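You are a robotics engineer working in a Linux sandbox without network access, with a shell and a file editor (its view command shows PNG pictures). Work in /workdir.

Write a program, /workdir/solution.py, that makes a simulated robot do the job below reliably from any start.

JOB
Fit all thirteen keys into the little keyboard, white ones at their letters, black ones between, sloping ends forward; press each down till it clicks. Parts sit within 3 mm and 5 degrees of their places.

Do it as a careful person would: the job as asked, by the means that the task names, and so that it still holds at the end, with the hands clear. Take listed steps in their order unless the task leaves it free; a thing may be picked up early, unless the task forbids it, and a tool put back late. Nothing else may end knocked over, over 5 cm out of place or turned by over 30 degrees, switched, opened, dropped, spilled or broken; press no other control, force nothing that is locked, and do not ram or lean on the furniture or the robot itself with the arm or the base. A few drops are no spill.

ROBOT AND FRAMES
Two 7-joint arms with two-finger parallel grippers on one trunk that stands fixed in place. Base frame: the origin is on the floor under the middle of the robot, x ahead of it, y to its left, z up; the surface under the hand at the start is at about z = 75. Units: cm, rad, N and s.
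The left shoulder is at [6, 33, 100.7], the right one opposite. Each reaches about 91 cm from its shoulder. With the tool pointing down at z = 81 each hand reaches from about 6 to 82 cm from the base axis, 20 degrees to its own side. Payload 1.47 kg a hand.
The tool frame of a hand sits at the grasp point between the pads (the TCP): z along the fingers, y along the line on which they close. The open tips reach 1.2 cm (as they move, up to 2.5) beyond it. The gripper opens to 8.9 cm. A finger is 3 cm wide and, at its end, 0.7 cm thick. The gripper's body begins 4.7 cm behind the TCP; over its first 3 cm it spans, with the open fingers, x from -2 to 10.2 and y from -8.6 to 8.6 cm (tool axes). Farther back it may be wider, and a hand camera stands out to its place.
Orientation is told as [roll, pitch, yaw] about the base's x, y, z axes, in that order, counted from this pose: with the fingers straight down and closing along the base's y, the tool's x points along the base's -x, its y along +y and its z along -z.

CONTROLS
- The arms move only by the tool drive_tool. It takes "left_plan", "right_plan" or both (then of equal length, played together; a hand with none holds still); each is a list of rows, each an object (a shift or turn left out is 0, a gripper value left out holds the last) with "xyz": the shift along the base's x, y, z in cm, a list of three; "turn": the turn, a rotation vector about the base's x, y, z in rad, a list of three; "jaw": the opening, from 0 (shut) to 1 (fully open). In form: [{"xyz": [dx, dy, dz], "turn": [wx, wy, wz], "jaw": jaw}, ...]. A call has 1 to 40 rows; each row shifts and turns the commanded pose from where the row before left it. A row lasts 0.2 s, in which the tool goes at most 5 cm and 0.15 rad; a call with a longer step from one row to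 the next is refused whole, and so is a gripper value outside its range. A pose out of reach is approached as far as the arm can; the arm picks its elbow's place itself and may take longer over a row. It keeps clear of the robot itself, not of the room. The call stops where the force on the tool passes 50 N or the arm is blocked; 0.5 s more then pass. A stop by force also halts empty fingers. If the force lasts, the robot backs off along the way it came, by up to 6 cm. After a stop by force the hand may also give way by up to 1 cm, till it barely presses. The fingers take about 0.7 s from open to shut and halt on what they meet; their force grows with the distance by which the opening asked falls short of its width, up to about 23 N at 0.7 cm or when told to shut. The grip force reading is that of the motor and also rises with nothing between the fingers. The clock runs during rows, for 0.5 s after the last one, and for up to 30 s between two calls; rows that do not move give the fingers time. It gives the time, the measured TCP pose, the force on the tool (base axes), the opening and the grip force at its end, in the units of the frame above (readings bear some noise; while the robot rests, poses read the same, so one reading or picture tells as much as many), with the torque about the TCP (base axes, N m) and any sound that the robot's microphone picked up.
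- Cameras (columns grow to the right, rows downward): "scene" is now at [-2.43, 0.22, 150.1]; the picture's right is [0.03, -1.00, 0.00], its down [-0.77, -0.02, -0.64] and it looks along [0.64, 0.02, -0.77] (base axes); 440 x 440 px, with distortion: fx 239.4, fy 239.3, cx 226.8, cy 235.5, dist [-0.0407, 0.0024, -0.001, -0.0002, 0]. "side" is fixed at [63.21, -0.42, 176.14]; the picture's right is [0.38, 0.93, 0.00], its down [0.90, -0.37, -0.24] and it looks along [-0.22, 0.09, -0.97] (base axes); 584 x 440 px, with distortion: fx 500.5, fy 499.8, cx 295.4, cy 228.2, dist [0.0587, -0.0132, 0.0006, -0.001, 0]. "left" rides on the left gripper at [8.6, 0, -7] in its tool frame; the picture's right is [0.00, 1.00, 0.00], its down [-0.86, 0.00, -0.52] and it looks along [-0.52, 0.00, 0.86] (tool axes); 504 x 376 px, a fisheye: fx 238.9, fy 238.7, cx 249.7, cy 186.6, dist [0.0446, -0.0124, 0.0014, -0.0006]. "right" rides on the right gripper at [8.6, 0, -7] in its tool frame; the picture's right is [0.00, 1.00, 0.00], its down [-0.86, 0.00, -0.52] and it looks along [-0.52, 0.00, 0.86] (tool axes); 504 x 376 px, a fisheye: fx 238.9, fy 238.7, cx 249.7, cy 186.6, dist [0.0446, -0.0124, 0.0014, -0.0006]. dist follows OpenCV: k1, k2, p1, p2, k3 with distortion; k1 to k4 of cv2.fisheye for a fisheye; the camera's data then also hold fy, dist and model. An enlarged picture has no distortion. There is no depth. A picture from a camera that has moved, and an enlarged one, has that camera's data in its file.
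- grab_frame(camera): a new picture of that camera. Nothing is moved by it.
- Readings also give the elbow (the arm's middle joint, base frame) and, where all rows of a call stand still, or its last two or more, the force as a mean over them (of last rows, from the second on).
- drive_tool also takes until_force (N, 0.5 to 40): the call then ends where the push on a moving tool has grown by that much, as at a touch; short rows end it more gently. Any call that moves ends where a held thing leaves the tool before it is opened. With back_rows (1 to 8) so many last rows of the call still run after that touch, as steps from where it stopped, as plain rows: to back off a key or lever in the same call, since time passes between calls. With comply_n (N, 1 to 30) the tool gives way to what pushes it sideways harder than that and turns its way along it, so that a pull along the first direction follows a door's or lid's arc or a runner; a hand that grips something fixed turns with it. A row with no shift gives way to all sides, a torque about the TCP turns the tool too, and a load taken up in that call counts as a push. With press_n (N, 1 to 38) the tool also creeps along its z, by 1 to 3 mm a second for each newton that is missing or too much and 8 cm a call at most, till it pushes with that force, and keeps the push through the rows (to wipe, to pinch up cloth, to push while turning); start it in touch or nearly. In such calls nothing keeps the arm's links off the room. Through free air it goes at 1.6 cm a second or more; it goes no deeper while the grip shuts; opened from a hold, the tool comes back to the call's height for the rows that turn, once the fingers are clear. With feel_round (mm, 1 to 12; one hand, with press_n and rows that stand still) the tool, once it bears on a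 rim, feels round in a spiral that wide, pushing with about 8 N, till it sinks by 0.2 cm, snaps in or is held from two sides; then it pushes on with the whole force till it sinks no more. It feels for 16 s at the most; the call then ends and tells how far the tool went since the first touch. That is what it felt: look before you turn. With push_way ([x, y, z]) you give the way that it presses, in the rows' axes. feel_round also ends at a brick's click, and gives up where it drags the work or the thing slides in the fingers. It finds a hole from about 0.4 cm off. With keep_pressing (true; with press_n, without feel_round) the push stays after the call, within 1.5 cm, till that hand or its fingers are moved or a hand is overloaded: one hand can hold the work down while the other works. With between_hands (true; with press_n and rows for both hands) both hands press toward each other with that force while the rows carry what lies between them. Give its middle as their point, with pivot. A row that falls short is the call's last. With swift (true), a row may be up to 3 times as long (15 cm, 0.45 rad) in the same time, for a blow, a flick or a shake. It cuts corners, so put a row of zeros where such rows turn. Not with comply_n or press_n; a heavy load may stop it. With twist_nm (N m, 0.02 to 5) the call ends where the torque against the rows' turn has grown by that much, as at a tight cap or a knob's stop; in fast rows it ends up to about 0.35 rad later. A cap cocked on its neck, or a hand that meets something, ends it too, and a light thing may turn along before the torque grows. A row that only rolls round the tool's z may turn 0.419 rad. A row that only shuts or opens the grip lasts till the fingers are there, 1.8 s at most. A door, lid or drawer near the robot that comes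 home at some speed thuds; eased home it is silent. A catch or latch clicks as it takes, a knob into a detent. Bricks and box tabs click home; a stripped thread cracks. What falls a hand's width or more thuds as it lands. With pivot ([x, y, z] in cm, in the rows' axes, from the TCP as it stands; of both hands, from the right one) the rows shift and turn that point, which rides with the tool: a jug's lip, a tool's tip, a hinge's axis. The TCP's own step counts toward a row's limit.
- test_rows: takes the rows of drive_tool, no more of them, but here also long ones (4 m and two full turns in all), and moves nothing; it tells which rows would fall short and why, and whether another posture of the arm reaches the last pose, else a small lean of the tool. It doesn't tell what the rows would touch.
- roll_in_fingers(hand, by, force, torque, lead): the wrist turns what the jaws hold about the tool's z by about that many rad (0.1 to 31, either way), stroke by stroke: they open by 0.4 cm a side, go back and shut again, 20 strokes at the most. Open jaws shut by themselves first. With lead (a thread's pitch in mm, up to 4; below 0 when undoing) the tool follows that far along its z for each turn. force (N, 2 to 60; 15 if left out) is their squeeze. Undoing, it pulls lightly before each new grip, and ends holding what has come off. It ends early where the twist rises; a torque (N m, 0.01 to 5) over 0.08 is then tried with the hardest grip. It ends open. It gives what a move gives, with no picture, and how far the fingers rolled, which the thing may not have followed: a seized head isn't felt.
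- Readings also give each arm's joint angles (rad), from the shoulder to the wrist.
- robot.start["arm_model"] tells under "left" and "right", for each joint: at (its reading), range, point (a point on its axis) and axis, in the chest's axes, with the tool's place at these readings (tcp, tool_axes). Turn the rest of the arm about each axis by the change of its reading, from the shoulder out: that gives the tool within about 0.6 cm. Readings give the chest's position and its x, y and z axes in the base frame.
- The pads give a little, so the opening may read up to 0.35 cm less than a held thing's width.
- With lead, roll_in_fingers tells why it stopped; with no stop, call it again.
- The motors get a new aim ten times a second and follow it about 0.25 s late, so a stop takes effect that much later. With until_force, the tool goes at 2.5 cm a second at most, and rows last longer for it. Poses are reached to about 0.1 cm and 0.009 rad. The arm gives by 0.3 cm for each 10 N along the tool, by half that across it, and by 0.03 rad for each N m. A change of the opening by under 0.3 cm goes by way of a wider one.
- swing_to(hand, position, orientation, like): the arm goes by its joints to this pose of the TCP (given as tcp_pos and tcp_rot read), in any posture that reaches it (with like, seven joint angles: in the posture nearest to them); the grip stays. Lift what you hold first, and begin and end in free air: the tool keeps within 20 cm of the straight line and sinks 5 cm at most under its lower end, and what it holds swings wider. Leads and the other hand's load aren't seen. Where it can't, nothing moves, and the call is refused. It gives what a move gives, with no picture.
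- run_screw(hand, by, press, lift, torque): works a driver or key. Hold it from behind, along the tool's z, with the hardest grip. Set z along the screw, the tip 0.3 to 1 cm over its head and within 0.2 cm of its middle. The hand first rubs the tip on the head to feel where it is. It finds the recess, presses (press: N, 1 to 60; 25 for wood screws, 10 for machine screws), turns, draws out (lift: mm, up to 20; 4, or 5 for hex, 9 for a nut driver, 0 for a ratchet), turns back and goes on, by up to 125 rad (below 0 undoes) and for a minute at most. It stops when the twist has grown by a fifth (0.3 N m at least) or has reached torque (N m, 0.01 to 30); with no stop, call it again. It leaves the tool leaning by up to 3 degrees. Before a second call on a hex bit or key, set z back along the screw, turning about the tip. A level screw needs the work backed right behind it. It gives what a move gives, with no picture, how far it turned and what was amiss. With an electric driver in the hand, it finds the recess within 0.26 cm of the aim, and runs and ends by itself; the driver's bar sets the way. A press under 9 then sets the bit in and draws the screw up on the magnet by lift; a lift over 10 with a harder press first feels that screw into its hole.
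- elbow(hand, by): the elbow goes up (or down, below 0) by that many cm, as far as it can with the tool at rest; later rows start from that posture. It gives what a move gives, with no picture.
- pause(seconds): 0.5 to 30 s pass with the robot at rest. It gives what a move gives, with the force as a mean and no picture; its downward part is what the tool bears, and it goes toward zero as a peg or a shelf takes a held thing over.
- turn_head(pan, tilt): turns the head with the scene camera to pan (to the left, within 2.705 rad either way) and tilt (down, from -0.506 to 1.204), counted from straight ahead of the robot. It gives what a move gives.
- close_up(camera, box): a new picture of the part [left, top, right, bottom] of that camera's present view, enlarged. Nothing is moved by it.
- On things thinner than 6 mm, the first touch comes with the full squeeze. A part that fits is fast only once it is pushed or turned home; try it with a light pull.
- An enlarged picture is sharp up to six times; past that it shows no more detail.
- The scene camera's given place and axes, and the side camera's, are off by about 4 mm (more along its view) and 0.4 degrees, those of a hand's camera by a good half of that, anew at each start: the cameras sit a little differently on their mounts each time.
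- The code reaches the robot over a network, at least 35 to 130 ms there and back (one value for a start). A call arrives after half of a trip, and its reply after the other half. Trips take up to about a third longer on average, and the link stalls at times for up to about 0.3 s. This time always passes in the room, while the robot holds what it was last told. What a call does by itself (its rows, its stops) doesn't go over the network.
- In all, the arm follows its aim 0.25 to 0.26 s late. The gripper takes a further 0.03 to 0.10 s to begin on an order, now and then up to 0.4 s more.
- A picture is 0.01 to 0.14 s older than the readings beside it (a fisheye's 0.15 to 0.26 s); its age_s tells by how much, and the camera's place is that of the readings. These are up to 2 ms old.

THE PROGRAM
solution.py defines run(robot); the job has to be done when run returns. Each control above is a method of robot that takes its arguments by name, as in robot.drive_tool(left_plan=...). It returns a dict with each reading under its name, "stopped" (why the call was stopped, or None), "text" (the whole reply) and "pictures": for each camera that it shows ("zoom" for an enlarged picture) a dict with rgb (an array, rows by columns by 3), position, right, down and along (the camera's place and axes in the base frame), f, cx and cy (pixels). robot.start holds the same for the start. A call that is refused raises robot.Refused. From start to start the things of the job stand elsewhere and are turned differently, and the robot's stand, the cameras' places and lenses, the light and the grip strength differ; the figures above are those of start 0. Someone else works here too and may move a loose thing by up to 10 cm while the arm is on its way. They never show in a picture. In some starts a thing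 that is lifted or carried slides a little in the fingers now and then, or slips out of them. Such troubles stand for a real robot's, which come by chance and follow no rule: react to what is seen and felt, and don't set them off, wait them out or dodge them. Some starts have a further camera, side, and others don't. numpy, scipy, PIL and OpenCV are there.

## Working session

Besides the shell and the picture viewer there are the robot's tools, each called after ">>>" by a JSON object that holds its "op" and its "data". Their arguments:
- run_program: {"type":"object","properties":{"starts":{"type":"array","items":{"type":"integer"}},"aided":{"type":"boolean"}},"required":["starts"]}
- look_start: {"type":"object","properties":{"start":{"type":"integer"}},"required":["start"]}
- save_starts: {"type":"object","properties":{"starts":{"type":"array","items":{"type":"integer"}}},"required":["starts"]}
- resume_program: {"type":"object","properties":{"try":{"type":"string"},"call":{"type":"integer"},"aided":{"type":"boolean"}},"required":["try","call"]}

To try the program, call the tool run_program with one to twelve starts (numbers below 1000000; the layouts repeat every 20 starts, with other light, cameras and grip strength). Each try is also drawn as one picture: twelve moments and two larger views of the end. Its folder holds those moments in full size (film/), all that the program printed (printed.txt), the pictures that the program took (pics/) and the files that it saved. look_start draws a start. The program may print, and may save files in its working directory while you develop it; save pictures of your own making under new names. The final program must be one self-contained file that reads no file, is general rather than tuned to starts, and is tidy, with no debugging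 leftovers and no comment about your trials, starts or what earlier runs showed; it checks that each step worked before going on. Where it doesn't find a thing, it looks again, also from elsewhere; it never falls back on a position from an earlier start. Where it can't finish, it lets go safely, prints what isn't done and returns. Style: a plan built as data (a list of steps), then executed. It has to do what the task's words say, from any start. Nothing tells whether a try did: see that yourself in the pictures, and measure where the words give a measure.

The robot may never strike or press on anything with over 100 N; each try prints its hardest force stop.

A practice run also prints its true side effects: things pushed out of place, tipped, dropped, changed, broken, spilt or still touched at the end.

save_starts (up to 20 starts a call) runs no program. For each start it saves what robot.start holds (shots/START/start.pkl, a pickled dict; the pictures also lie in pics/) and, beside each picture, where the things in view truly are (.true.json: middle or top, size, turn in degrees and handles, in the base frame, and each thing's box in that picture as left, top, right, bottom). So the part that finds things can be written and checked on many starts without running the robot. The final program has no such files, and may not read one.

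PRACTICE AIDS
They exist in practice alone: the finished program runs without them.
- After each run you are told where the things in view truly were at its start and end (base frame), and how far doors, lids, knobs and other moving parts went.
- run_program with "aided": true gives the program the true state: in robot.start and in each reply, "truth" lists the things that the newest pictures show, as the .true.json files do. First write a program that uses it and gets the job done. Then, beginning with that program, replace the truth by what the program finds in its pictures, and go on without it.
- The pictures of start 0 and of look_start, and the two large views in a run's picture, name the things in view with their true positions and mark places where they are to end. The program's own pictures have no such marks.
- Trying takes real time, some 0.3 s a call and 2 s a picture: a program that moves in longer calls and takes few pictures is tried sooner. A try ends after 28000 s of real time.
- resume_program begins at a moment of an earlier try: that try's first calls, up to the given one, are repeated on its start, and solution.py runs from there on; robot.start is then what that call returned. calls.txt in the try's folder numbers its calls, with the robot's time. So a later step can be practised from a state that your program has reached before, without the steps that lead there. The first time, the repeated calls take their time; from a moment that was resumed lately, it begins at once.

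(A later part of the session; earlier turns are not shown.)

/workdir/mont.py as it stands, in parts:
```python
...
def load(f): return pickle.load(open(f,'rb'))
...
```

View /workdir/view/a.png

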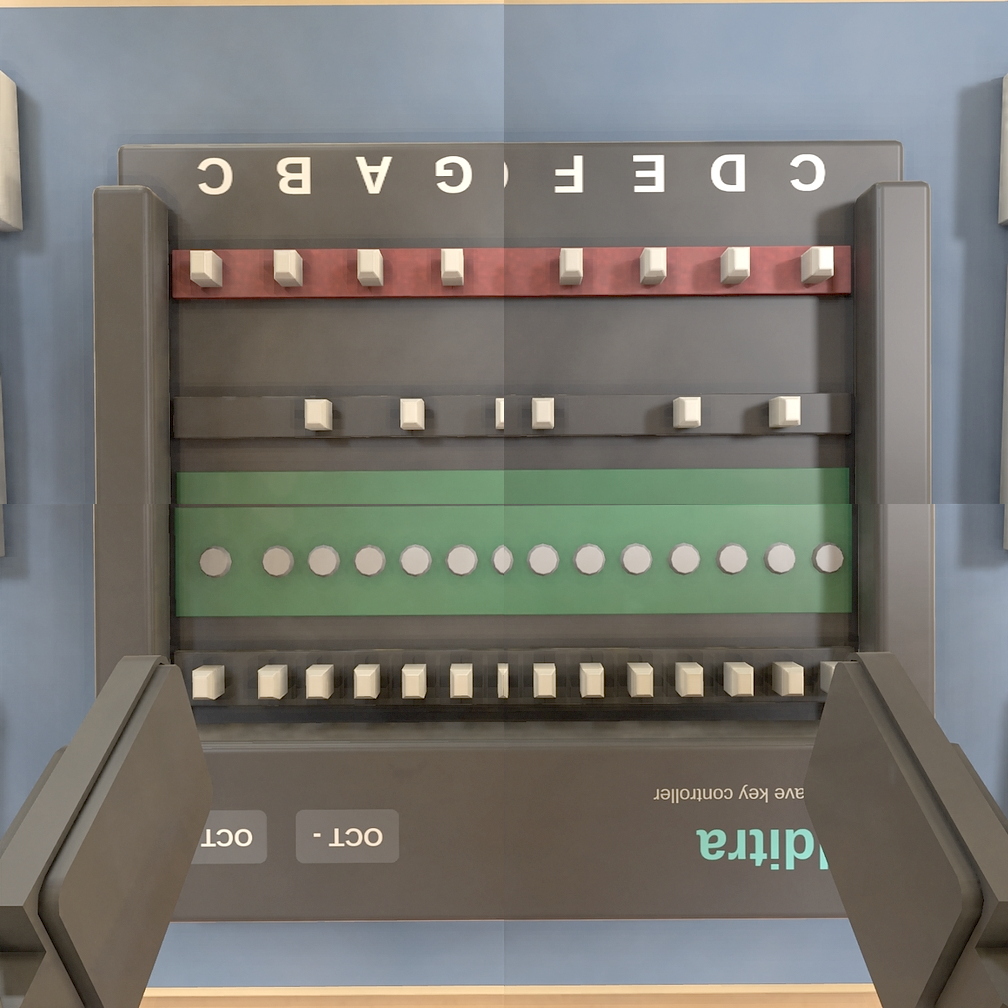

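View /workdir/view/b.png

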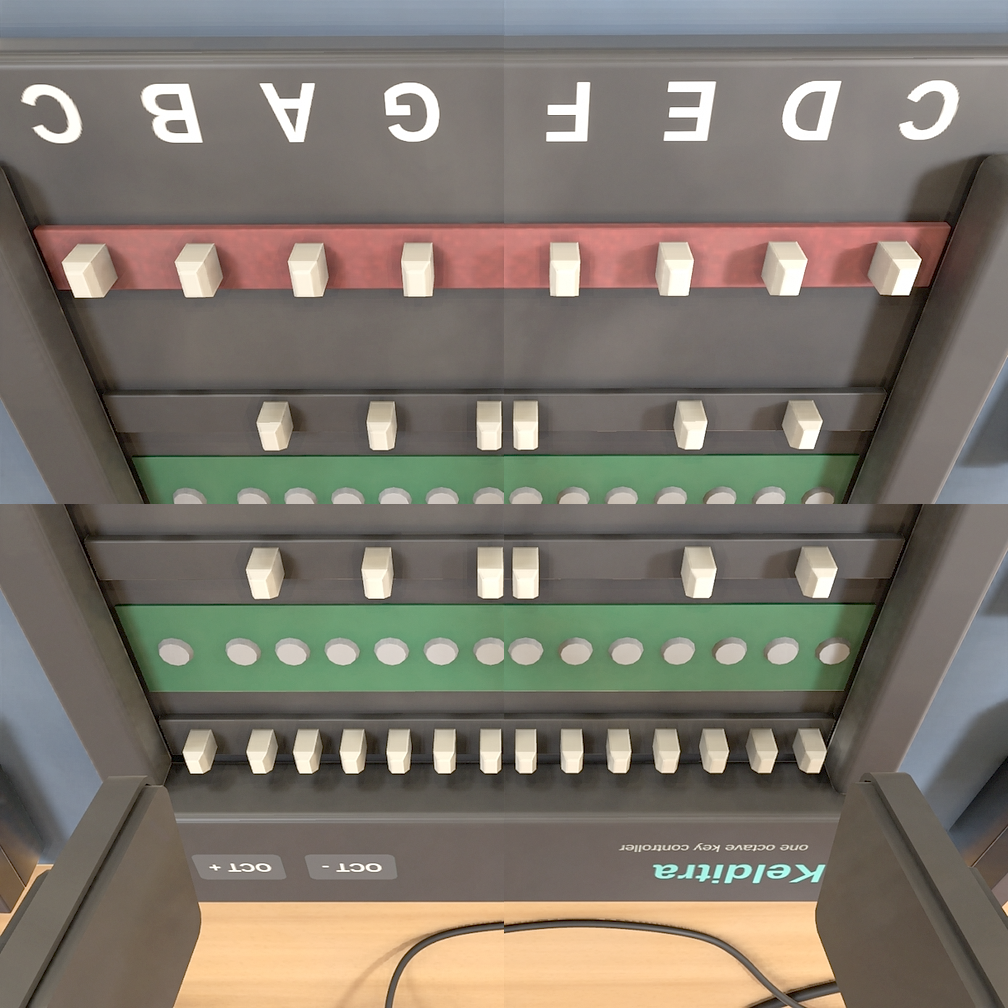

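View /workdir/view/c.png

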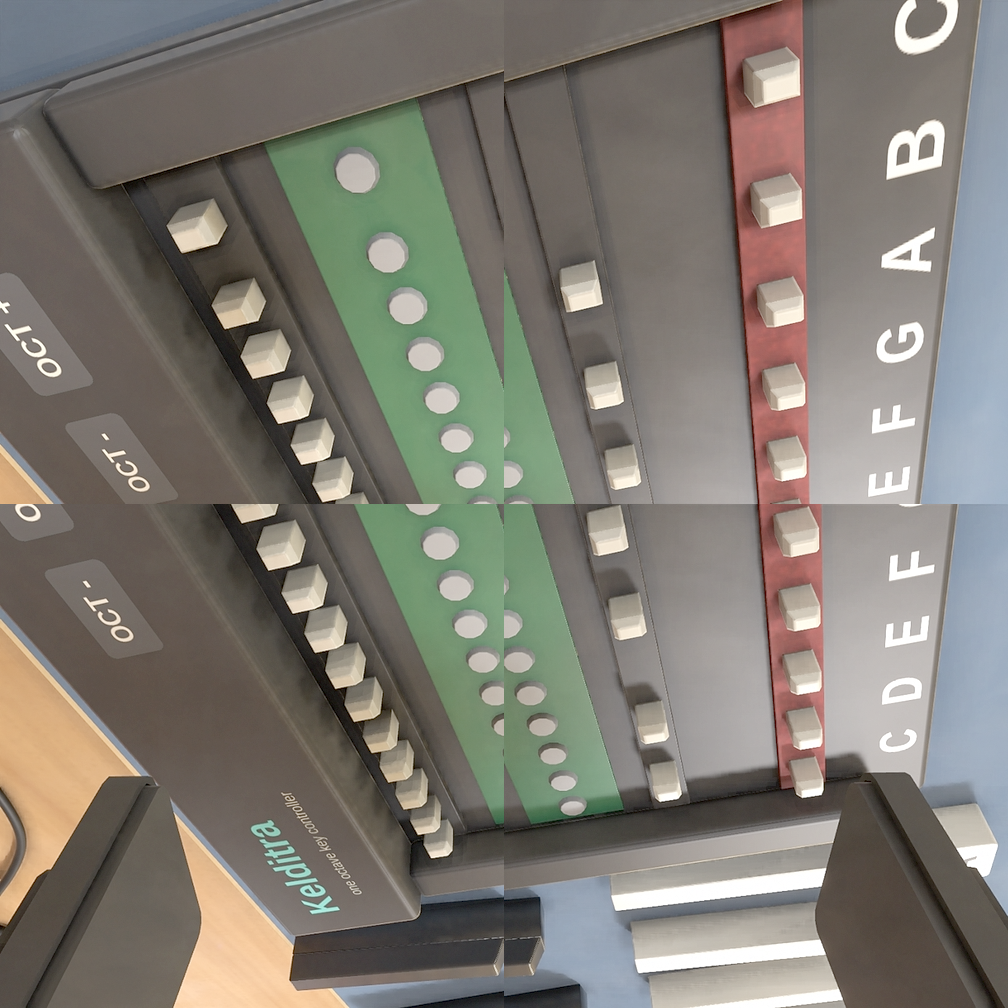

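View /workdir/view/d.png

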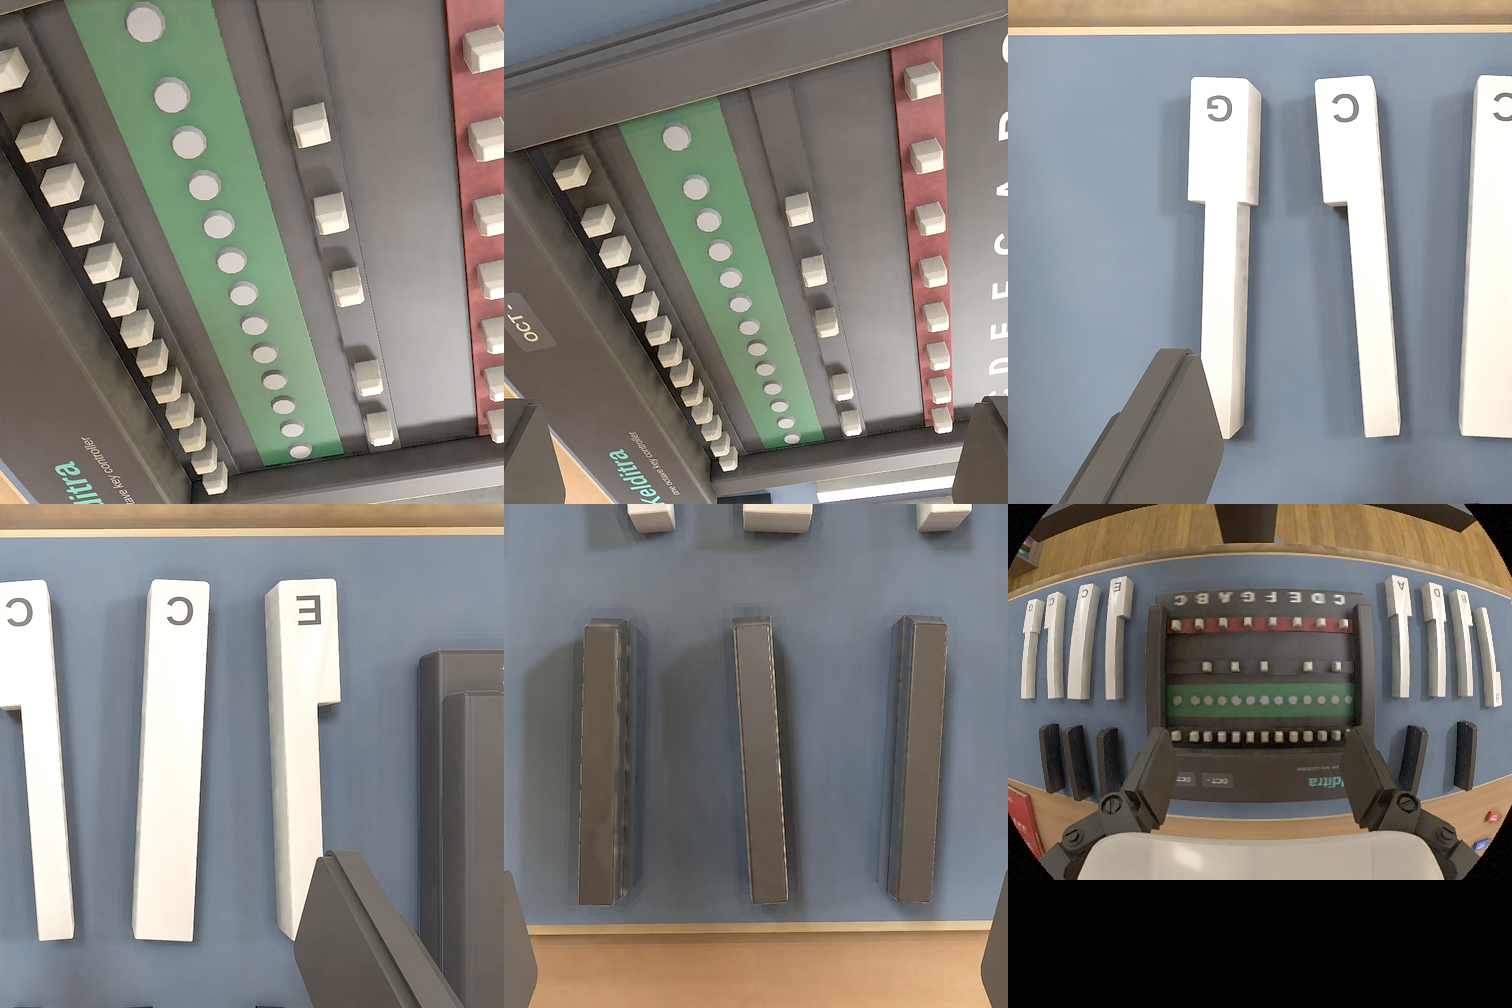

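```bash
cd /workdir; cat > kin.py <<'E'
import numpy as np, pickle
from scipy.spatial.transform import Rotation as Rot
R0=np.diag([-1.,1.,-1.])
def rpy(r,p,y): return Rot.from_euler('xyz',[r,p,y]).as_matrix()@R0
class Kin:
    def __init__(s,start,h):
        m=start['arm_model'][h]
        s.at=np.array(m['at']); s.rng=np.array(m['range']); s.pt=np.array(m['point'])+start['chest position']; s.ax=np.array(m['axis']); s.ax/=np.linalg.norm(s.ax,axis=1)[:,None]
        s.tcp=np.array(m['tcp'])+start['chest position']; s.R=np.array(m['tool_axes']).T
    def fk(s,q):
        R=np.eye(3); t=np.zeros(3); pts=[];axs=[]
        for i in range(7):
            pts.append(R@s.pt[i]+t); axs.append(R@s.ax[i])
            Ri=Rot.from_rotvec(s.ax[i]*(q[i]-s.at[i])).as_matrix()
            t=t+R@(s.pt[i]-Ri@s.pt[i]); R=R@Ri
        return R@s.tcp+t,R@s.R,np.array(pts),np.array(axs)
if __name__=='__main__':
    st=pickle.load(open('shots/0/start.pkl','rb'))
    k=Kin(st,'right')
    np.set_printoptions(precision=3,suppress=True)
    for n in ['kb_top','kb_front','kb_side','bk_side','wk_top','bk_top']:
        pic,r=pickle.load(open(f'runs/003_start0/{n}.pkl','rb'))
        p,R,pts,axs=k.fk(r['right_joint angles'])
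        Rt=rpy(*r['right_tcp_rot'])
        print(n,p-r['right_tcp_pos'],Rot.from_matrix(R@Rt.T).as_rotvec(),pts[3]-r['right_elbow'], Rt.T@(pic['position']-r['right_tcp_pos']), Rt.T@pic['along'],Rt.T@pic['right'])
    for h in ['left','right']:
        k=Kin(st,h)
        p,R,pts,axs=k.fk(np.zeros(7)); print(p,R,pts,axs,sep='\n')
    for s in range(6):
        st=pickle.load(open(f'shots/{s}/start.pkl','rb'))
        for h in ['left','right']:
            pic=st['pictures'][h]; Rt=rpy(*st[h+'_tcp_rot'])
            print(s,h,Rt.T@(pic['position']-st[h+'_tcp_pos']), Rt.T@pic['along'],Rt.T@pic['right'],pic['f'],pic['fy'],pic['cx'],pic['cy'],pic['dist'])
E
python3 kin.py
```

```text
Traceback (most recent call last):
  File "/workdir/kin.py", line 23, in <module>
    p,R,pts,axs=k.fk(r['right_joint angles'])
                     ~^^^^^^^^^^^^^^^^^^^^^^
KeyError: 'right_joint angles'
```

```bash
cd /workdir; python3 -c "
import pickle
for n in ['kb_top','kb_top_0']:
    pic,r=pickle.load(open(f'runs/003_start0/{n}.pkl','rb'))
    print({k:(v if k!='truth' else str(v)[:600]) for k,v in r.items()})
    print({k:v for k,v in pic.items() if k!='rgb'})
"; grep -n "right_tcp\|right_joint\|right_elbow" runs/003_start0/printed.txt
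```

```text
{'stopped': None, 'text': 'taken', 'taken': '', 'truth': "[{'name': 'little keyboard', 'centre': [49.8, 3.0, 77.8], 'size': [22.4, 21.0, 4.1], 'yaw': -90.0, 'tilt': 0, 'foot_top_z': [75.8, 79.9]}, {'name': 'long piano key', 'centre': [43.6, -24.0, 76.7], 'size': [2.2, 14.0, 1.8], 'yaw': -86.0, 'tilt': 0, 'foot_top_z': [75.8, 77.6]}, {'name': 'long piano key', 'centre': [43.6, 24.5, 76.7], 'size': [2.2, 14.0, 1.8], 'yaw': -93.0, 'tilt': 0, 'foot_top_z': [75.8, 77.6]}, {'name': 'long piano key', 'centre': [43.6, -13.0, 76.7], 'size': [2.2, 14.0, 1.8], 'yaw': -88.0, 'tilt': 0, 'foot_top_z': [75.8, 77.6]}, {'name': 'long piano key', 'centre': [45.2, 35.7"}
{'position': array([49.61,  2.84, 99.94]), 'right': array([ 5.e-04,  1.e+00, -1.e-04]), 'down': array([ 1.0e+00, -5.0e-04,  4.1e-03]), 'along': array([ 4.1e-03, -1.0e-04, -1.0e+00]), 'f': 238.9, 'cx': 249.7, 'cy': 186.6, 'fy': 238.7, 'dist': array([ 0.0446, -0.0124,  0.0014, -0.0006]), 'model': 'fisheye', 'age_s': 0.212}
{'stopped': None, 'text': '3.23 times; it has an f, cx and cy of its own', '3.23 times; it has an f, cx and cy of its own': '', 'truth': "[{'name': 'little keyboard', 'centre': [49.8, 3.0, 77.8], 'size': [22.4, 21.0, 4.1], 'yaw': -90.0, 'tilt': 0, 'foot_top_z': [75.8, 79.9]}, {'name': 'long piano key', 'centre': [43.6, -24.0, 76.7], 'size': [2.2, 14.0, 1.8], 'yaw': -86.0, 'tilt': 0, 'foot_top_z': [75.8, 77.6]}, {'name': 'long piano key', 'centre': [43.6, 24.5, 76.7], 'size': [2.2, 14.0, 1.8], 'yaw': -93.0, 'tilt': 0, 'foot_top_z': [75.8, 77.6]}, {'name': 'long piano key', 'centre': [43.6, -13.0, 76.7], 'size': [2.2, 14.0, 1.8], 'yaw': -88.0, 'tilt': 0, 'foot_top_z': [75.8, 77.6]}, {'name': 'long piano key', 'centre': [45.2, 35.7"}
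{'position': array([49.61,  2.84, 99.94]), 'right': array([ 6.e-04,  1.e+00, -1.e-04]), 'down': array([ 1.0e+00, -6.0e-04,  4.1e-03]), 'along': array([ 4.1e-03, -1.0e-04, -1.0e+00]), 'f': 772.7, 'cx': 484.7, 'cy': 492.0, 'age_s': 0.229}
10:right_tcp_pos: [44.09, -14.05, 102.86]
11:right_tcp_rot: [0.0, 0.0, 0.0]
16:right_joint angles: [1.454, -0.298, -0.88, 2.049, -0.237, 1.293, -2.478]
17:right_elbow: [9.31, -38.86, 129.85]
22:dict_keys(['stopped', 'text', 'time', 'left_tcp_pos', 'left_tcp_rot', 'left_wrist_force', 'left_wrist_torque', 'left_gripper_width', 'left_gripper_force', 'left_joint angles', 'left_elbow', 'right_tcp_pos', 'right_tcp_rot', 'right_wrist_force', 'right_wrist_torque', 'right_gripper_width', 'right_gripper_force', 'right_joint angles', 'right_elbow', "left joints allow a turn about the tool's z of", 'chest position', 'chest axes', 'head pan, tilt', 'truth', 'pictures']) dict_keys([])
32:right_tcp_pos: [53.27, 2.74, 89.64]
33:right_tcp_rot: [0.0, 0.54, -0.002]
38:right_joint angles: [0.705, 1.117, -0.599, 0.599, 0.747, 2.012, -2.716]
39:right_elbow: [29.28, -16.76, 109.44]
57:right_tcp_pos: [45.61, 3.34, 88.22]
58:right_tcp_rot: [-0.005, -0.2, 0.0]
63:right_joint angles: [1.833, 0.499, -1.136, 2.035, 0.442, 0.782, -2.66]
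64:right_elbow: [6.68, -16.14, 125.12]
78:right_tcp_pos: [49.22, -0.53, 88.25]
79:right_tcp_rot: [0.004, -0.202, 1.314]
84:right_joint angles: [-0.557, 1.552, 1.817, 1.943, -1.475, 1.59, -3.058]
85:right_elbow: [33.42, -43.94, 102.79]
100:right_tcp_pos: [49.31, -0.83, 88.48]
101:right_tcp_rot: [0.002, -0.194, 1.316]
106:right_joint angles: [-0.517, 1.679, 1.908, 1.936, -1.569, 1.731, -3.056]
107:right_elbow: [34.02, -43.6, 99.22]
122:right_tcp_pos: [48.97, -2.1, 88.31]
123:right_tcp_rot: [0.005, -0.197, 1.314]
128:right_joint angles: [-0.522, 1.787, 1.974, 1.977, -1.634, 1.827, -3.061]
129:right_elbow: [33.46, -43.47, 96.3]
144:right_tcp_pos: [47.19, -21.57, 88.31]
145:right_tcp_rot: [0.0, 0.541, 0.0]
150:right_joint angles: [-0.747, 1.628, 1.885, 1.665, -1.086, 2.178, -2.002]
151:right_elbow: [31.12, -49.36, 100.28]
165:right_tcp_pos: [62.15, -19.46, 86.94]
166:right_tcp_rot: [0.0, 0.539, 0.0]
171:right_joint angles: [-0.068, 1.422, 1.674, 0.476, -1.326, 2.232, -2.615]
172:right_elbow: [35.05, -30.01, 106.0]
```

```bash
cd /workdir; python3 - <<'E'
from kin import *
st=pickle.load(open('shots/0/start.pkl','rb'))
k=Kin(st,'right')
np.set_printoptions(precision=4,suppress=True,linewidth=200)
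D=[([53.27, 2.74, 89.64],[0.0, 0.54, -0.002],[0.705, 1.117, -0.599, 0.599, 0.747, 2.012, -2.716],[29.28, -16.76, 109.44]),
([45.61, 3.34, 88.22],[-0.005, -0.2, 0.0],[1.833, 0.499, -1.136, 2.035, 0.442, 0.782, -2.66],[6.68, -16.14, 125.12]),
([48.97, -2.1, 88.31],[0.005, -0.197, 1.314],[-0.522, 1.787, 1.974, 1.977, -1.634, 1.827, -3.061],[33.46, -43.47, 96.3]),
([62.15, -19.46, 86.94],[0.0, 0.539, 0.0],[-0.068, 1.422, 1.674, 0.476, -1.326, 2.232, -2.615],[35.05, -30.01, 106.0])]
for P,rot,q,e in D:
    p,R,pts,axs=k.fk(q); Rt=rpy(*rot)
    print(p-P,Rot.from_matrix(R@Rt.T).as_rotvec(),pts[3]-e)
for h in ['left','right']:
    k=Kin(st,h)
    p,R,pts,axs=k.fk(np.zeros(7)); print(p,R,np.c_[pts,axs],sep='\n')
for s in range(6):
    st=pickle.load(open(f'shots/{s}/start.pkl','rb'))
    for h in ['left','right']:
        pic=st['pictures'][h]; Rt=rpy(*st[h+'_tcp_rot'])
        print(s,h,Rt.T@(pic['position']-st[h+'_tcp_pos']), Rt.T@pic['along'],Rt.T@pic['right'],pic['f'],pic['fy'],pic['cx'],pic['cy'],pic['dist'])
E
```

```text
[ 0.0224 -0.0091  0.0308] [ 0.0006 -0.0005 -0.0001] [ 0.1196 -0.1884  0.2256]
[-0.0434  0.0484  0.0436] [ 0.001   0.001  -0.0008] [-0.2369 -0.1985  0.2654]
[-0.0631  0.029   0.0204] [-0.0009 -0.     -0.0004] [0.1149 0.1776 0.1523]
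[-0.0069  0.0778  0.052 ] [ 0.003  -0.0004 -0.0007] [ 0.1092  0.2676 -0.3971]
[ -4.1344  33.0252 188.9539]
[[-1.     -0.     -0.0001]
 [ 0.     -1.      0.0001]
 [-0.0001  0.0001  1.    ]]
[[  5.98    33.01   100.72     0.       0.      -1.    ]
 [  5.98    33.01   100.72    -0.       1.       0.    ]
 [  5.9806  33.0109 130.0185   0.0001  -0.0001  -1.    ]
 [ 11.224   33.0134 130.017   -0.       1.      -0.    ]
 [  3.4655  33.0146 164.2741   0.      -0.0001  -1.    ]
 [  3.4655  33.0146 164.2741  -0.       1.      -0.0001]
 [ -4.1319  33.0217 173.9739   0.0001  -0.0001  -1.    ]]
[ -4.1232 -32.9836 188.9415]
[[-1.      0.0001  0.    ]
 [-0.0001 -1.      0.0001]
 [ 0.      0.0001  1.    ]]
[[  5.98   -32.99   100.72     0.       0.       1.    ]
 [  5.98   -32.99   100.72    -0.0001   1.       0.    ]
 [  5.9776 -32.9936 130.0168   0.0001   0.       1.    ]
 [ 11.229  -32.9905 130.016   -0.0001   1.       0.    ]
 [  3.4763 -32.9893 164.2614  -0.       0.       1.    ]
 [  3.4763 -32.9893 164.2614  -0.0001   1.      -0.0001]
 [ -4.1251 -32.9866 173.9615   0.       0.0001   1.    ]]
0 left [ 8.63 -0.05 -6.94] [-0.5173  0.0008  0.8558] [ 0.001   1.     -0.0004] 238.9 238.7 249.7 186.6 [ 0.0446 -0.0124  0.0014 -0.0006]
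0 right [ 8.51  0.08 -6.89] [-0.5174  0.0008  0.8558] [ 0.0011  1.     -0.0002] 238.9 238.7 249.7 186.6 [ 0.0446 -0.0124  0.0014 -0.0006]
1 left [ 8.49 -0.06 -6.95] [-0.5176  0.0007  0.8556] [-0.0007  1.     -0.0012] 238.9 238.7 249.7 186.6 [ 0.0446 -0.0124  0.0014 -0.0006]
1 right [ 8.65  0.07 -6.87] [-0.5176  0.0009  0.8556] [-0.0008  1.     -0.0015] 238.9 238.7 249.7 186.6 [ 0.0446 -0.0124  0.0014 -0.0006]
2 left [ 8.51 -0.08 -6.97] [-0.5166 -0.0022  0.8562] [-0.0011  1.      0.0019] 238.9 238.7 249.7 186.6 [ 0.0446 -0.0124  0.0014 -0.0006]
2 right [ 8.64  0.07 -6.89] [-0.5167 -0.0026  0.8562] [-0.0016  1.      0.002 ] 238.9 238.7 249.7 186.6 [ 0.0446 -0.0124  0.0014 -0.0006]
3 left [ 8.51  0.1  -6.93] [-0.5157 -0.0001  0.8568] [-0.001   1.     -0.0005] 238.9 238.7 249.7 186.6 [ 0.0446 -0.0124  0.0014 -0.0006]
3 right [ 8.5861 -0.1172 -6.8472] [-0.5152  0.0005  0.8571] [ 0.0006  1.     -0.0003] 238.9 238.7 249.7 186.6 [ 0.0446 -0.0124  0.0014 -0.0006]
4 left [ 8.48 -0.02 -6.94] [-0.5165  0.0002  0.8563] [0.0006 1.     0.0001] 238.9 238.7 249.7 186.6 [ 0.0446 -0.0124  0.0014 -0.0006]
4 right [ 8.7  -0.01 -6.85] [-0.5168 -0.0003  0.8561] [0.0003 1.     0.0005] 238.9 238.7 249.7 186.6 [ 0.0446 -0.0124  0.0014 -0.0006]
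5 left [ 8.44  0.03 -6.93] [-0.5179  0.0007  0.8554] [-0.0007  1.     -0.0012] 238.9 238.7 249.7 186.6 [ 0.0446 -0.0124  0.0014 -0.0006]
5 right [ 8.66 -0.1  -6.83] [-0.5186  0.0005  0.855 ] [-0.0008  1.     -0.0011] 238.9 238.7 249.7 186.6 [ 0.0446 -0.0124  0.0014 -0.0006]
```

```bash
cd /workdir; cat > explib.py <<'E'
import numpy as np, pickle, cv2, time
from scipy.spatial.transform import Rotation as Rot
R0=np.diag([-1.,1.,-1.])
np.set_printoptions(precision=3,suppress=True,linewidth=200)
def rpy(r,p,y): return Rot.from_euler('xyz',[r,p,y]).as_matrix()@R0
class Arm:
    def __init__(s,robot):
        s.r=robot; s.last=robot.start; s.n=0
    def pose(s,h):
        return np.array(s.last[h+'_tcp_pos'],float), rpy(*s.last[h+'_tcp_rot'])
    def show(s,h,tag=''):
        r=s.last
        extra=[l for l in r['text'].split('\n') if not any(l.startswith(k) for k in ('time','left_','right_','chest','head','left joints allow','right joints allow'))]
        print(tag,'t',r['time'],r[h+'_tcp_pos'],r[h+'_tcp_rot'],'F',r[h+'_wrist_force'],'T',r[h+'_wrist_torque'],'w',r[h+'_gripper_width'],r[h+'_gripper_force'],'q',r[h+'_joint angles'],'el',r[h+'_elbow'][2],r['stopped'],extra)
    def rows(s,h,rows,**kw):
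        s.last=s.r.drive_tool(**{h+'_plan':rows},**kw); return s.last
    def move(s,h,p,R=None,jaw=None,step=4.0,still=2,**kw):
        p0,Rc=s.pose(h)
        if R is None: R=Rc
        d=np.array(p,float)-p0; w=Rot.from_matrix(R@Rc.T).as_rotvec()
        n=max(1,int(np.ceil(max(np.linalg.norm(d)/step,np.linalg.norm(w)/0.14))))
        rows=[{'xyz':(d/n).tolist(),'turn':(w/n).tolist()} for i in range(n)]+[{'xyz':[0,0,0]}]*still
        if jaw is not None: rows[0]['jaw']=jaw
        while rows:
            s.last=s.r.drive_tool(**{h+'_plan':rows[:40]},**kw); rows=rows[40:]
            if s.last['stopped']: break
        return s.last
    def jaw(s,h,w):
        return s.rows(h,[{'jaw':w/8.9},{'xyz':[0,0,0]}])
    def snap(s,cam,name,box=None):
        r=s.r.grab_frame(camera=cam) if box is None else s.r.close_up(camera=cam,box=box)
        pic=list(r['pictures'].values())[0]
        pickle.dump((pic,{k:v for k,v in s.last.items() if k!='pictures'}),open(name+'.pkl','wb'))
        return pic
E
cat explib.py > solution.py; cat >> solution.py <<'E'
def run(robot):
    a=Arm(robot)
    a.move('left',[44,35,104])
    h='right'
    for k,yaw in enumerate([0,-np.pi/2,-np.pi,-1.5*np.pi]):
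        R=rpy(0,0,yaw)
        for j,(back,hh) in enumerate([(6,22),(7,13)]):
            c=np.array([48.8,3,77+hh])+R@np.array([back,0,0])
            p=c-R@np.array([8.6,0,-7])
            a.move(h,p,R); a.show(h,f'view{k}{j} want {p}')
            if j==0:
                a.snap(h,f'v{k}{j}_0',[125,20,255,150]); a.snap(h,f'v{k}{j}_1',[245,20,375,150])
                a.snap(h,f'v{k}{j}_2',[125,120,255,250]); a.snap(h,f'v{k}{j}_3',[245,120,375,250])
            else:
                a.snap(h,f'v{k}{j}_0',[50,0,260,210]); a.snap(h,f'v{k}{j}_1',[240,0,450,210])
    for yaw in [-np.pi,-np.pi/2,0]:
        a.move(h,[50,-10,92],rpy(0,0,yaw))
    a.show(h,'back')
    a.move(h,[57,-33,82],rpy(0,0,-0.5)); a.show(h,'over board')
    for w in [0,1.2,2.2,3.2,5]:
        a.jaw(h,w); a.show(h,f'jaw {w}')
        a.move(h,[57,-33,79.0],still=1); a.show(h,'pre')
        a.move(h,[57,-33,76.5],step=0.1,still=0,until_force=2); a.show(h,'touch')
        a.last=robot.pause(seconds=0.6); a.show(h,'pause')
        a.move(h,[57,-33,81])
    for d in [[0.05,0,0],[0.05,0,0],[-0.05,0,0],[0,0.03,0],[0,0.03,0],[0,-0.03,0],[0,0,0.05],[0,0,-0.05]]:
        a.rows(h,[{'xyz':d}]+[{'xyz':[0,0,0]}]*2); a.show(h,f'step {d}')
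    for d in [0.003,0.003,-0.003]:
        a.rows(h,[{'turn':[0,0,d]}]+[{'xyz':[0,0,0]}]*2); a.show(h,f'turn {d}')
    a.move(h,[57,-33,86])
    for name,pos,yaw,w,top in [('E',[44.7,-13.4,0],np.radians(2),3,77.6),('K',[58.5,-14.5,0],np.radians(-4),3,78.7)]:
        R=rpy(0,0,yaw)
        a.move(h,[pos[0],pos[1],86],R,jaw=w/8.9); a.show(h,'above')
        a.move(h,[pos[0],pos[1],top+2.4-0.8],R,step=2); a.show(h,'down')
        a.snap(h,name+'_pre')
        a.jaw(h,0); a.show(h,'grip')
        a.snap(h,name+'_grip')
        a.move(h,[pos[0],pos[1],100],R,step=2); a.show(h,'up')
        a.snap(h,name+'_held',[130,10,370,290])
        a.move(h,[45,-12,105],rpy(np.pi/2,0,-0.0)); a.show(h,'show')
        a.move('left',[45,0,105],rpy(-np.pi/2,0,0)); a.show('left','show')
        a.snap('left',name+'_under')
        a.snap('left',name+'_under0',[190,80,310,200]); a.snap('left',name+'_under1',[190,170,310,290])
        a.move('left',[53.6,0,105],rpy(-np.pi/2,0,0)); a.show('left','show')
        a.snap('left',name+'_under2',[180,0,320,140])
        a.move('left',[45,-4,113],rpy(-0.6,0,0)) if False else None
        a.move('left',[44,25,104],rpy(0,0,0))
        a.snap('scene',name+'_scene')
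        a.move(h,[pos[0],pos[1],100],R)
        a.move(h,[pos[0],pos[1],top+3],R)
        a.move(h,[pos[0],pos[1],top+0.5],R,step=0.2,still=0,until_force=2); a.show(h,'set')
        a.jaw(h,3)
        a.move(h,[pos[0],pos[1],86],R)
E
```

```text
(no output)
```

>>> {"op": "run_program", "data": {"starts": [0], "aided": true}}

```text
start 0: the program ran to its end; ended at 142 s after 116 calls; force stops 0; side effects: none; picture: runs/004_start0/film.png
truly, at the start (base frame, cm): little keyboard middle [49.8, 3.0, 77.8], turned -90.0 degrees; long piano key middle [43.6, -24.0, 76.7], turned -86.0 degrees; long piano key middle [43.6, 24.5, 76.7], turned -93.0 degrees; long piano key middle [43.6, -13.0, 76.7], turned -88.0 degrees; long piano key middle [45.2, 35.7, 76.7], turned 96.0 degrees; long piano key middle [43.6, -29.5, 76.7], turned -92.0 degrees; long piano key middle [43.6, 19.0, 76.7], turned -92.0 degrees; long piano key middle [43.6, 30.0, 76.7], turned -89.0 degrees; long piano key middle [43.6, -18.5, 76.7], turned -93.0 degrees; short piano key middle [58.5, 30.0, 77.2], turned -85.0 degrees; short piano key middle [58.5, -14.5, 77.2], turned -94.0 degrees; short piano key middle [58.5, 20.5, 77.2], turned -96.0 degrees; short piano key middle [58.5, -19.5, 77.2], turned -87.0 degrees; short piano key middle [58.5, -24.5, 77.2], turned -92.0 degrees; work board middle [49.3, 3.0, 75.4], turned -90.0 degrees; tumbler middle [76.0, -25.0, 79.6], turned -90.0 degrees
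truly, at the end (base frame, cm): little keyboard middle [49.8, 3.0, 77.8], turned -90.0 degrees; long piano key middle [43.6, -24.0, 76.7], turned -86.0 degrees; long piano key middle [43.6, 24.5, 76.7], turned -93.0 degrees; long piano key middle [43.3, -12.9, 76.7], turned -88.0 degrees; long piano key middle [45.2, 35.7, 76.7], turned 96.0 degrees; long piano key middle [43.6, -29.5, 76.7], turned -92.0 degrees; long piano key middle [43.6, 19.0, 76.7], turned -92.0 degrees; long piano key middle [43.6, 30.0, 76.7], turned -89.0 degrees; long piano key middle [43.6, -18.5, 76.7], turned -93.0 degrees; short piano key middle [58.5, 30.0, 77.2], turned -85.0 degrees; short piano key middle [58.4, -14.4, 77.2], turned -94.0 degrees; short piano key middle [58.5, 20.5, 77.2], turned -96.0 degrees; short piano key middle [58.5, -19.5, 77.2], turned -87.0 degrees; short piano key middle [58.5, -24.5, 77.2], turned -92.0 degrees; tumbler middle [76.0, -25.0, 79.6], turned -90.0 degrees; work board middle [49.3, 3.0, 75.4], turned -90.0 degrees
 el 99.71 None []
show t 98.7 [53.46, 0.23, 104.94] [-1.569, 0.002, 0.002] F [0.2, -0.4, 0.1] T [0.0, 0.01, -0.03] w 8.89 0.1 q [2.178, -1.665, -1.485, 2.178, -0.351, 0.379, -2.796] el 98.33 None []
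set t 110.0 [44.58, -13.3, 79.13] [0.002, 0.002, 0.031] F [-0.2, -0.1, 1.9] T [0.0, -0.08, 0.0] w 1.32 22.9 q [2.494, -0.44, -2.039, 2.346, -0.632, 0.693, -2.244] el 126.42 stopped in row 10 (right hand): the force on the tool changed by as much as was asked; the commanded pose now lies on the row's line, as far along as the tool got ["stopped in row 10 (right hand): the force on the tool changed by as much as was asked; the commanded pose now lies on the row's line, as far along as the tool got"]
above t 114.2 [58.93, -14.53, 86.09] [-0.002, -0.002, -0.07] F [-0.6, 0.7, 0.2] T [0.03, -0.05, -0.03] w 2.97 0.0 q [2.667, -0.651, -2.161, 1.78, -0.62, 1.052, -2.335] el 122.32 None []
down t 115.8 [58.62, -14.6, 80.14] [-0.002, -0.002, -0.07] F [1.1, 1.3, -0.6] T [0.0, -0.03, 0.01] w 2.97 0.1 q [2.71, -0.733, -2.243, 1.827, -0.709, 0.937, -2.281] el 120.26 None []
grip t 117.2 [58.62, -14.59, 80.15] [0.0, -0.002, -0.07] F [0.4, 0.8, 0.6] T [-0.02, 0.02, 0.02] w 1.19 22.7 q [2.71, -0.733, -2.241, 1.827, -0.709, 0.937, -2.283] el 120.26 None []
up t 120.2 [58.18, -14.38, 100.06] [-0.002, -0.002, -0.07] F [-0.1, 0.4, -0.2] T [0.01, -0.01, -0.02] w 1.19 22.9 q [2.609, -0.483, -2.03, 1.59, -0.443, 1.344, -2.436] el 125.52 None []
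show t 123.6 [45.18, -12.0, 104.79] [1.57, -0.002, 0.002] F [0.1, 0.1, 0.6] T [0.02, -0.01, -0.01] w 1.19 22.6 q [1.656, -1.705, -1.485, 2.513, -0.265, 0.571, -2.845] el 97.17 None []
show t 126.9 [44.99, -0.12, 104.97] [-1.571, 0.004, 0.003] F [1.6, 0.2, -0.4] T [0.01, -0.01, -0.02] w 8.89 0.0 q [2.044, -1.625, -1.518, 2.485, -0.382, 0.195, -2.742] el 99.37 None []
show t 128.6 [53.76, -0.09, 105.19] [-1.571, -0.007, -0.003] F [-0.3, 0.7, 0.2] T [0.01, 0.01, 0.0] w 8.89 0.1 q [2.197, -1.674, -1.477, 2.157, -0.368, 0.391, -2.789] el 98.53 None []
set t 140.0 [58.58, -14.44, 80.17] [0.0, 0.003, -0.067] F [-0.5, -0.1, 0.6] T [-0.03, -0.01, -0.03] w 1.19 23.4 q [2.606, -0.855, -2.077, 1.805, -0.871, 1.038, -2.194] el 117.96 stopped in row 10 (right hand): the force on the tool changed by as much as was asked; the commanded pose now lies on the row's line, as far along as the tool got ["stopped in row 10 (right hand): the force on the tool changed by as much as was asked; the commanded pose now lies on the row's line, as far along as the tool got"]
```

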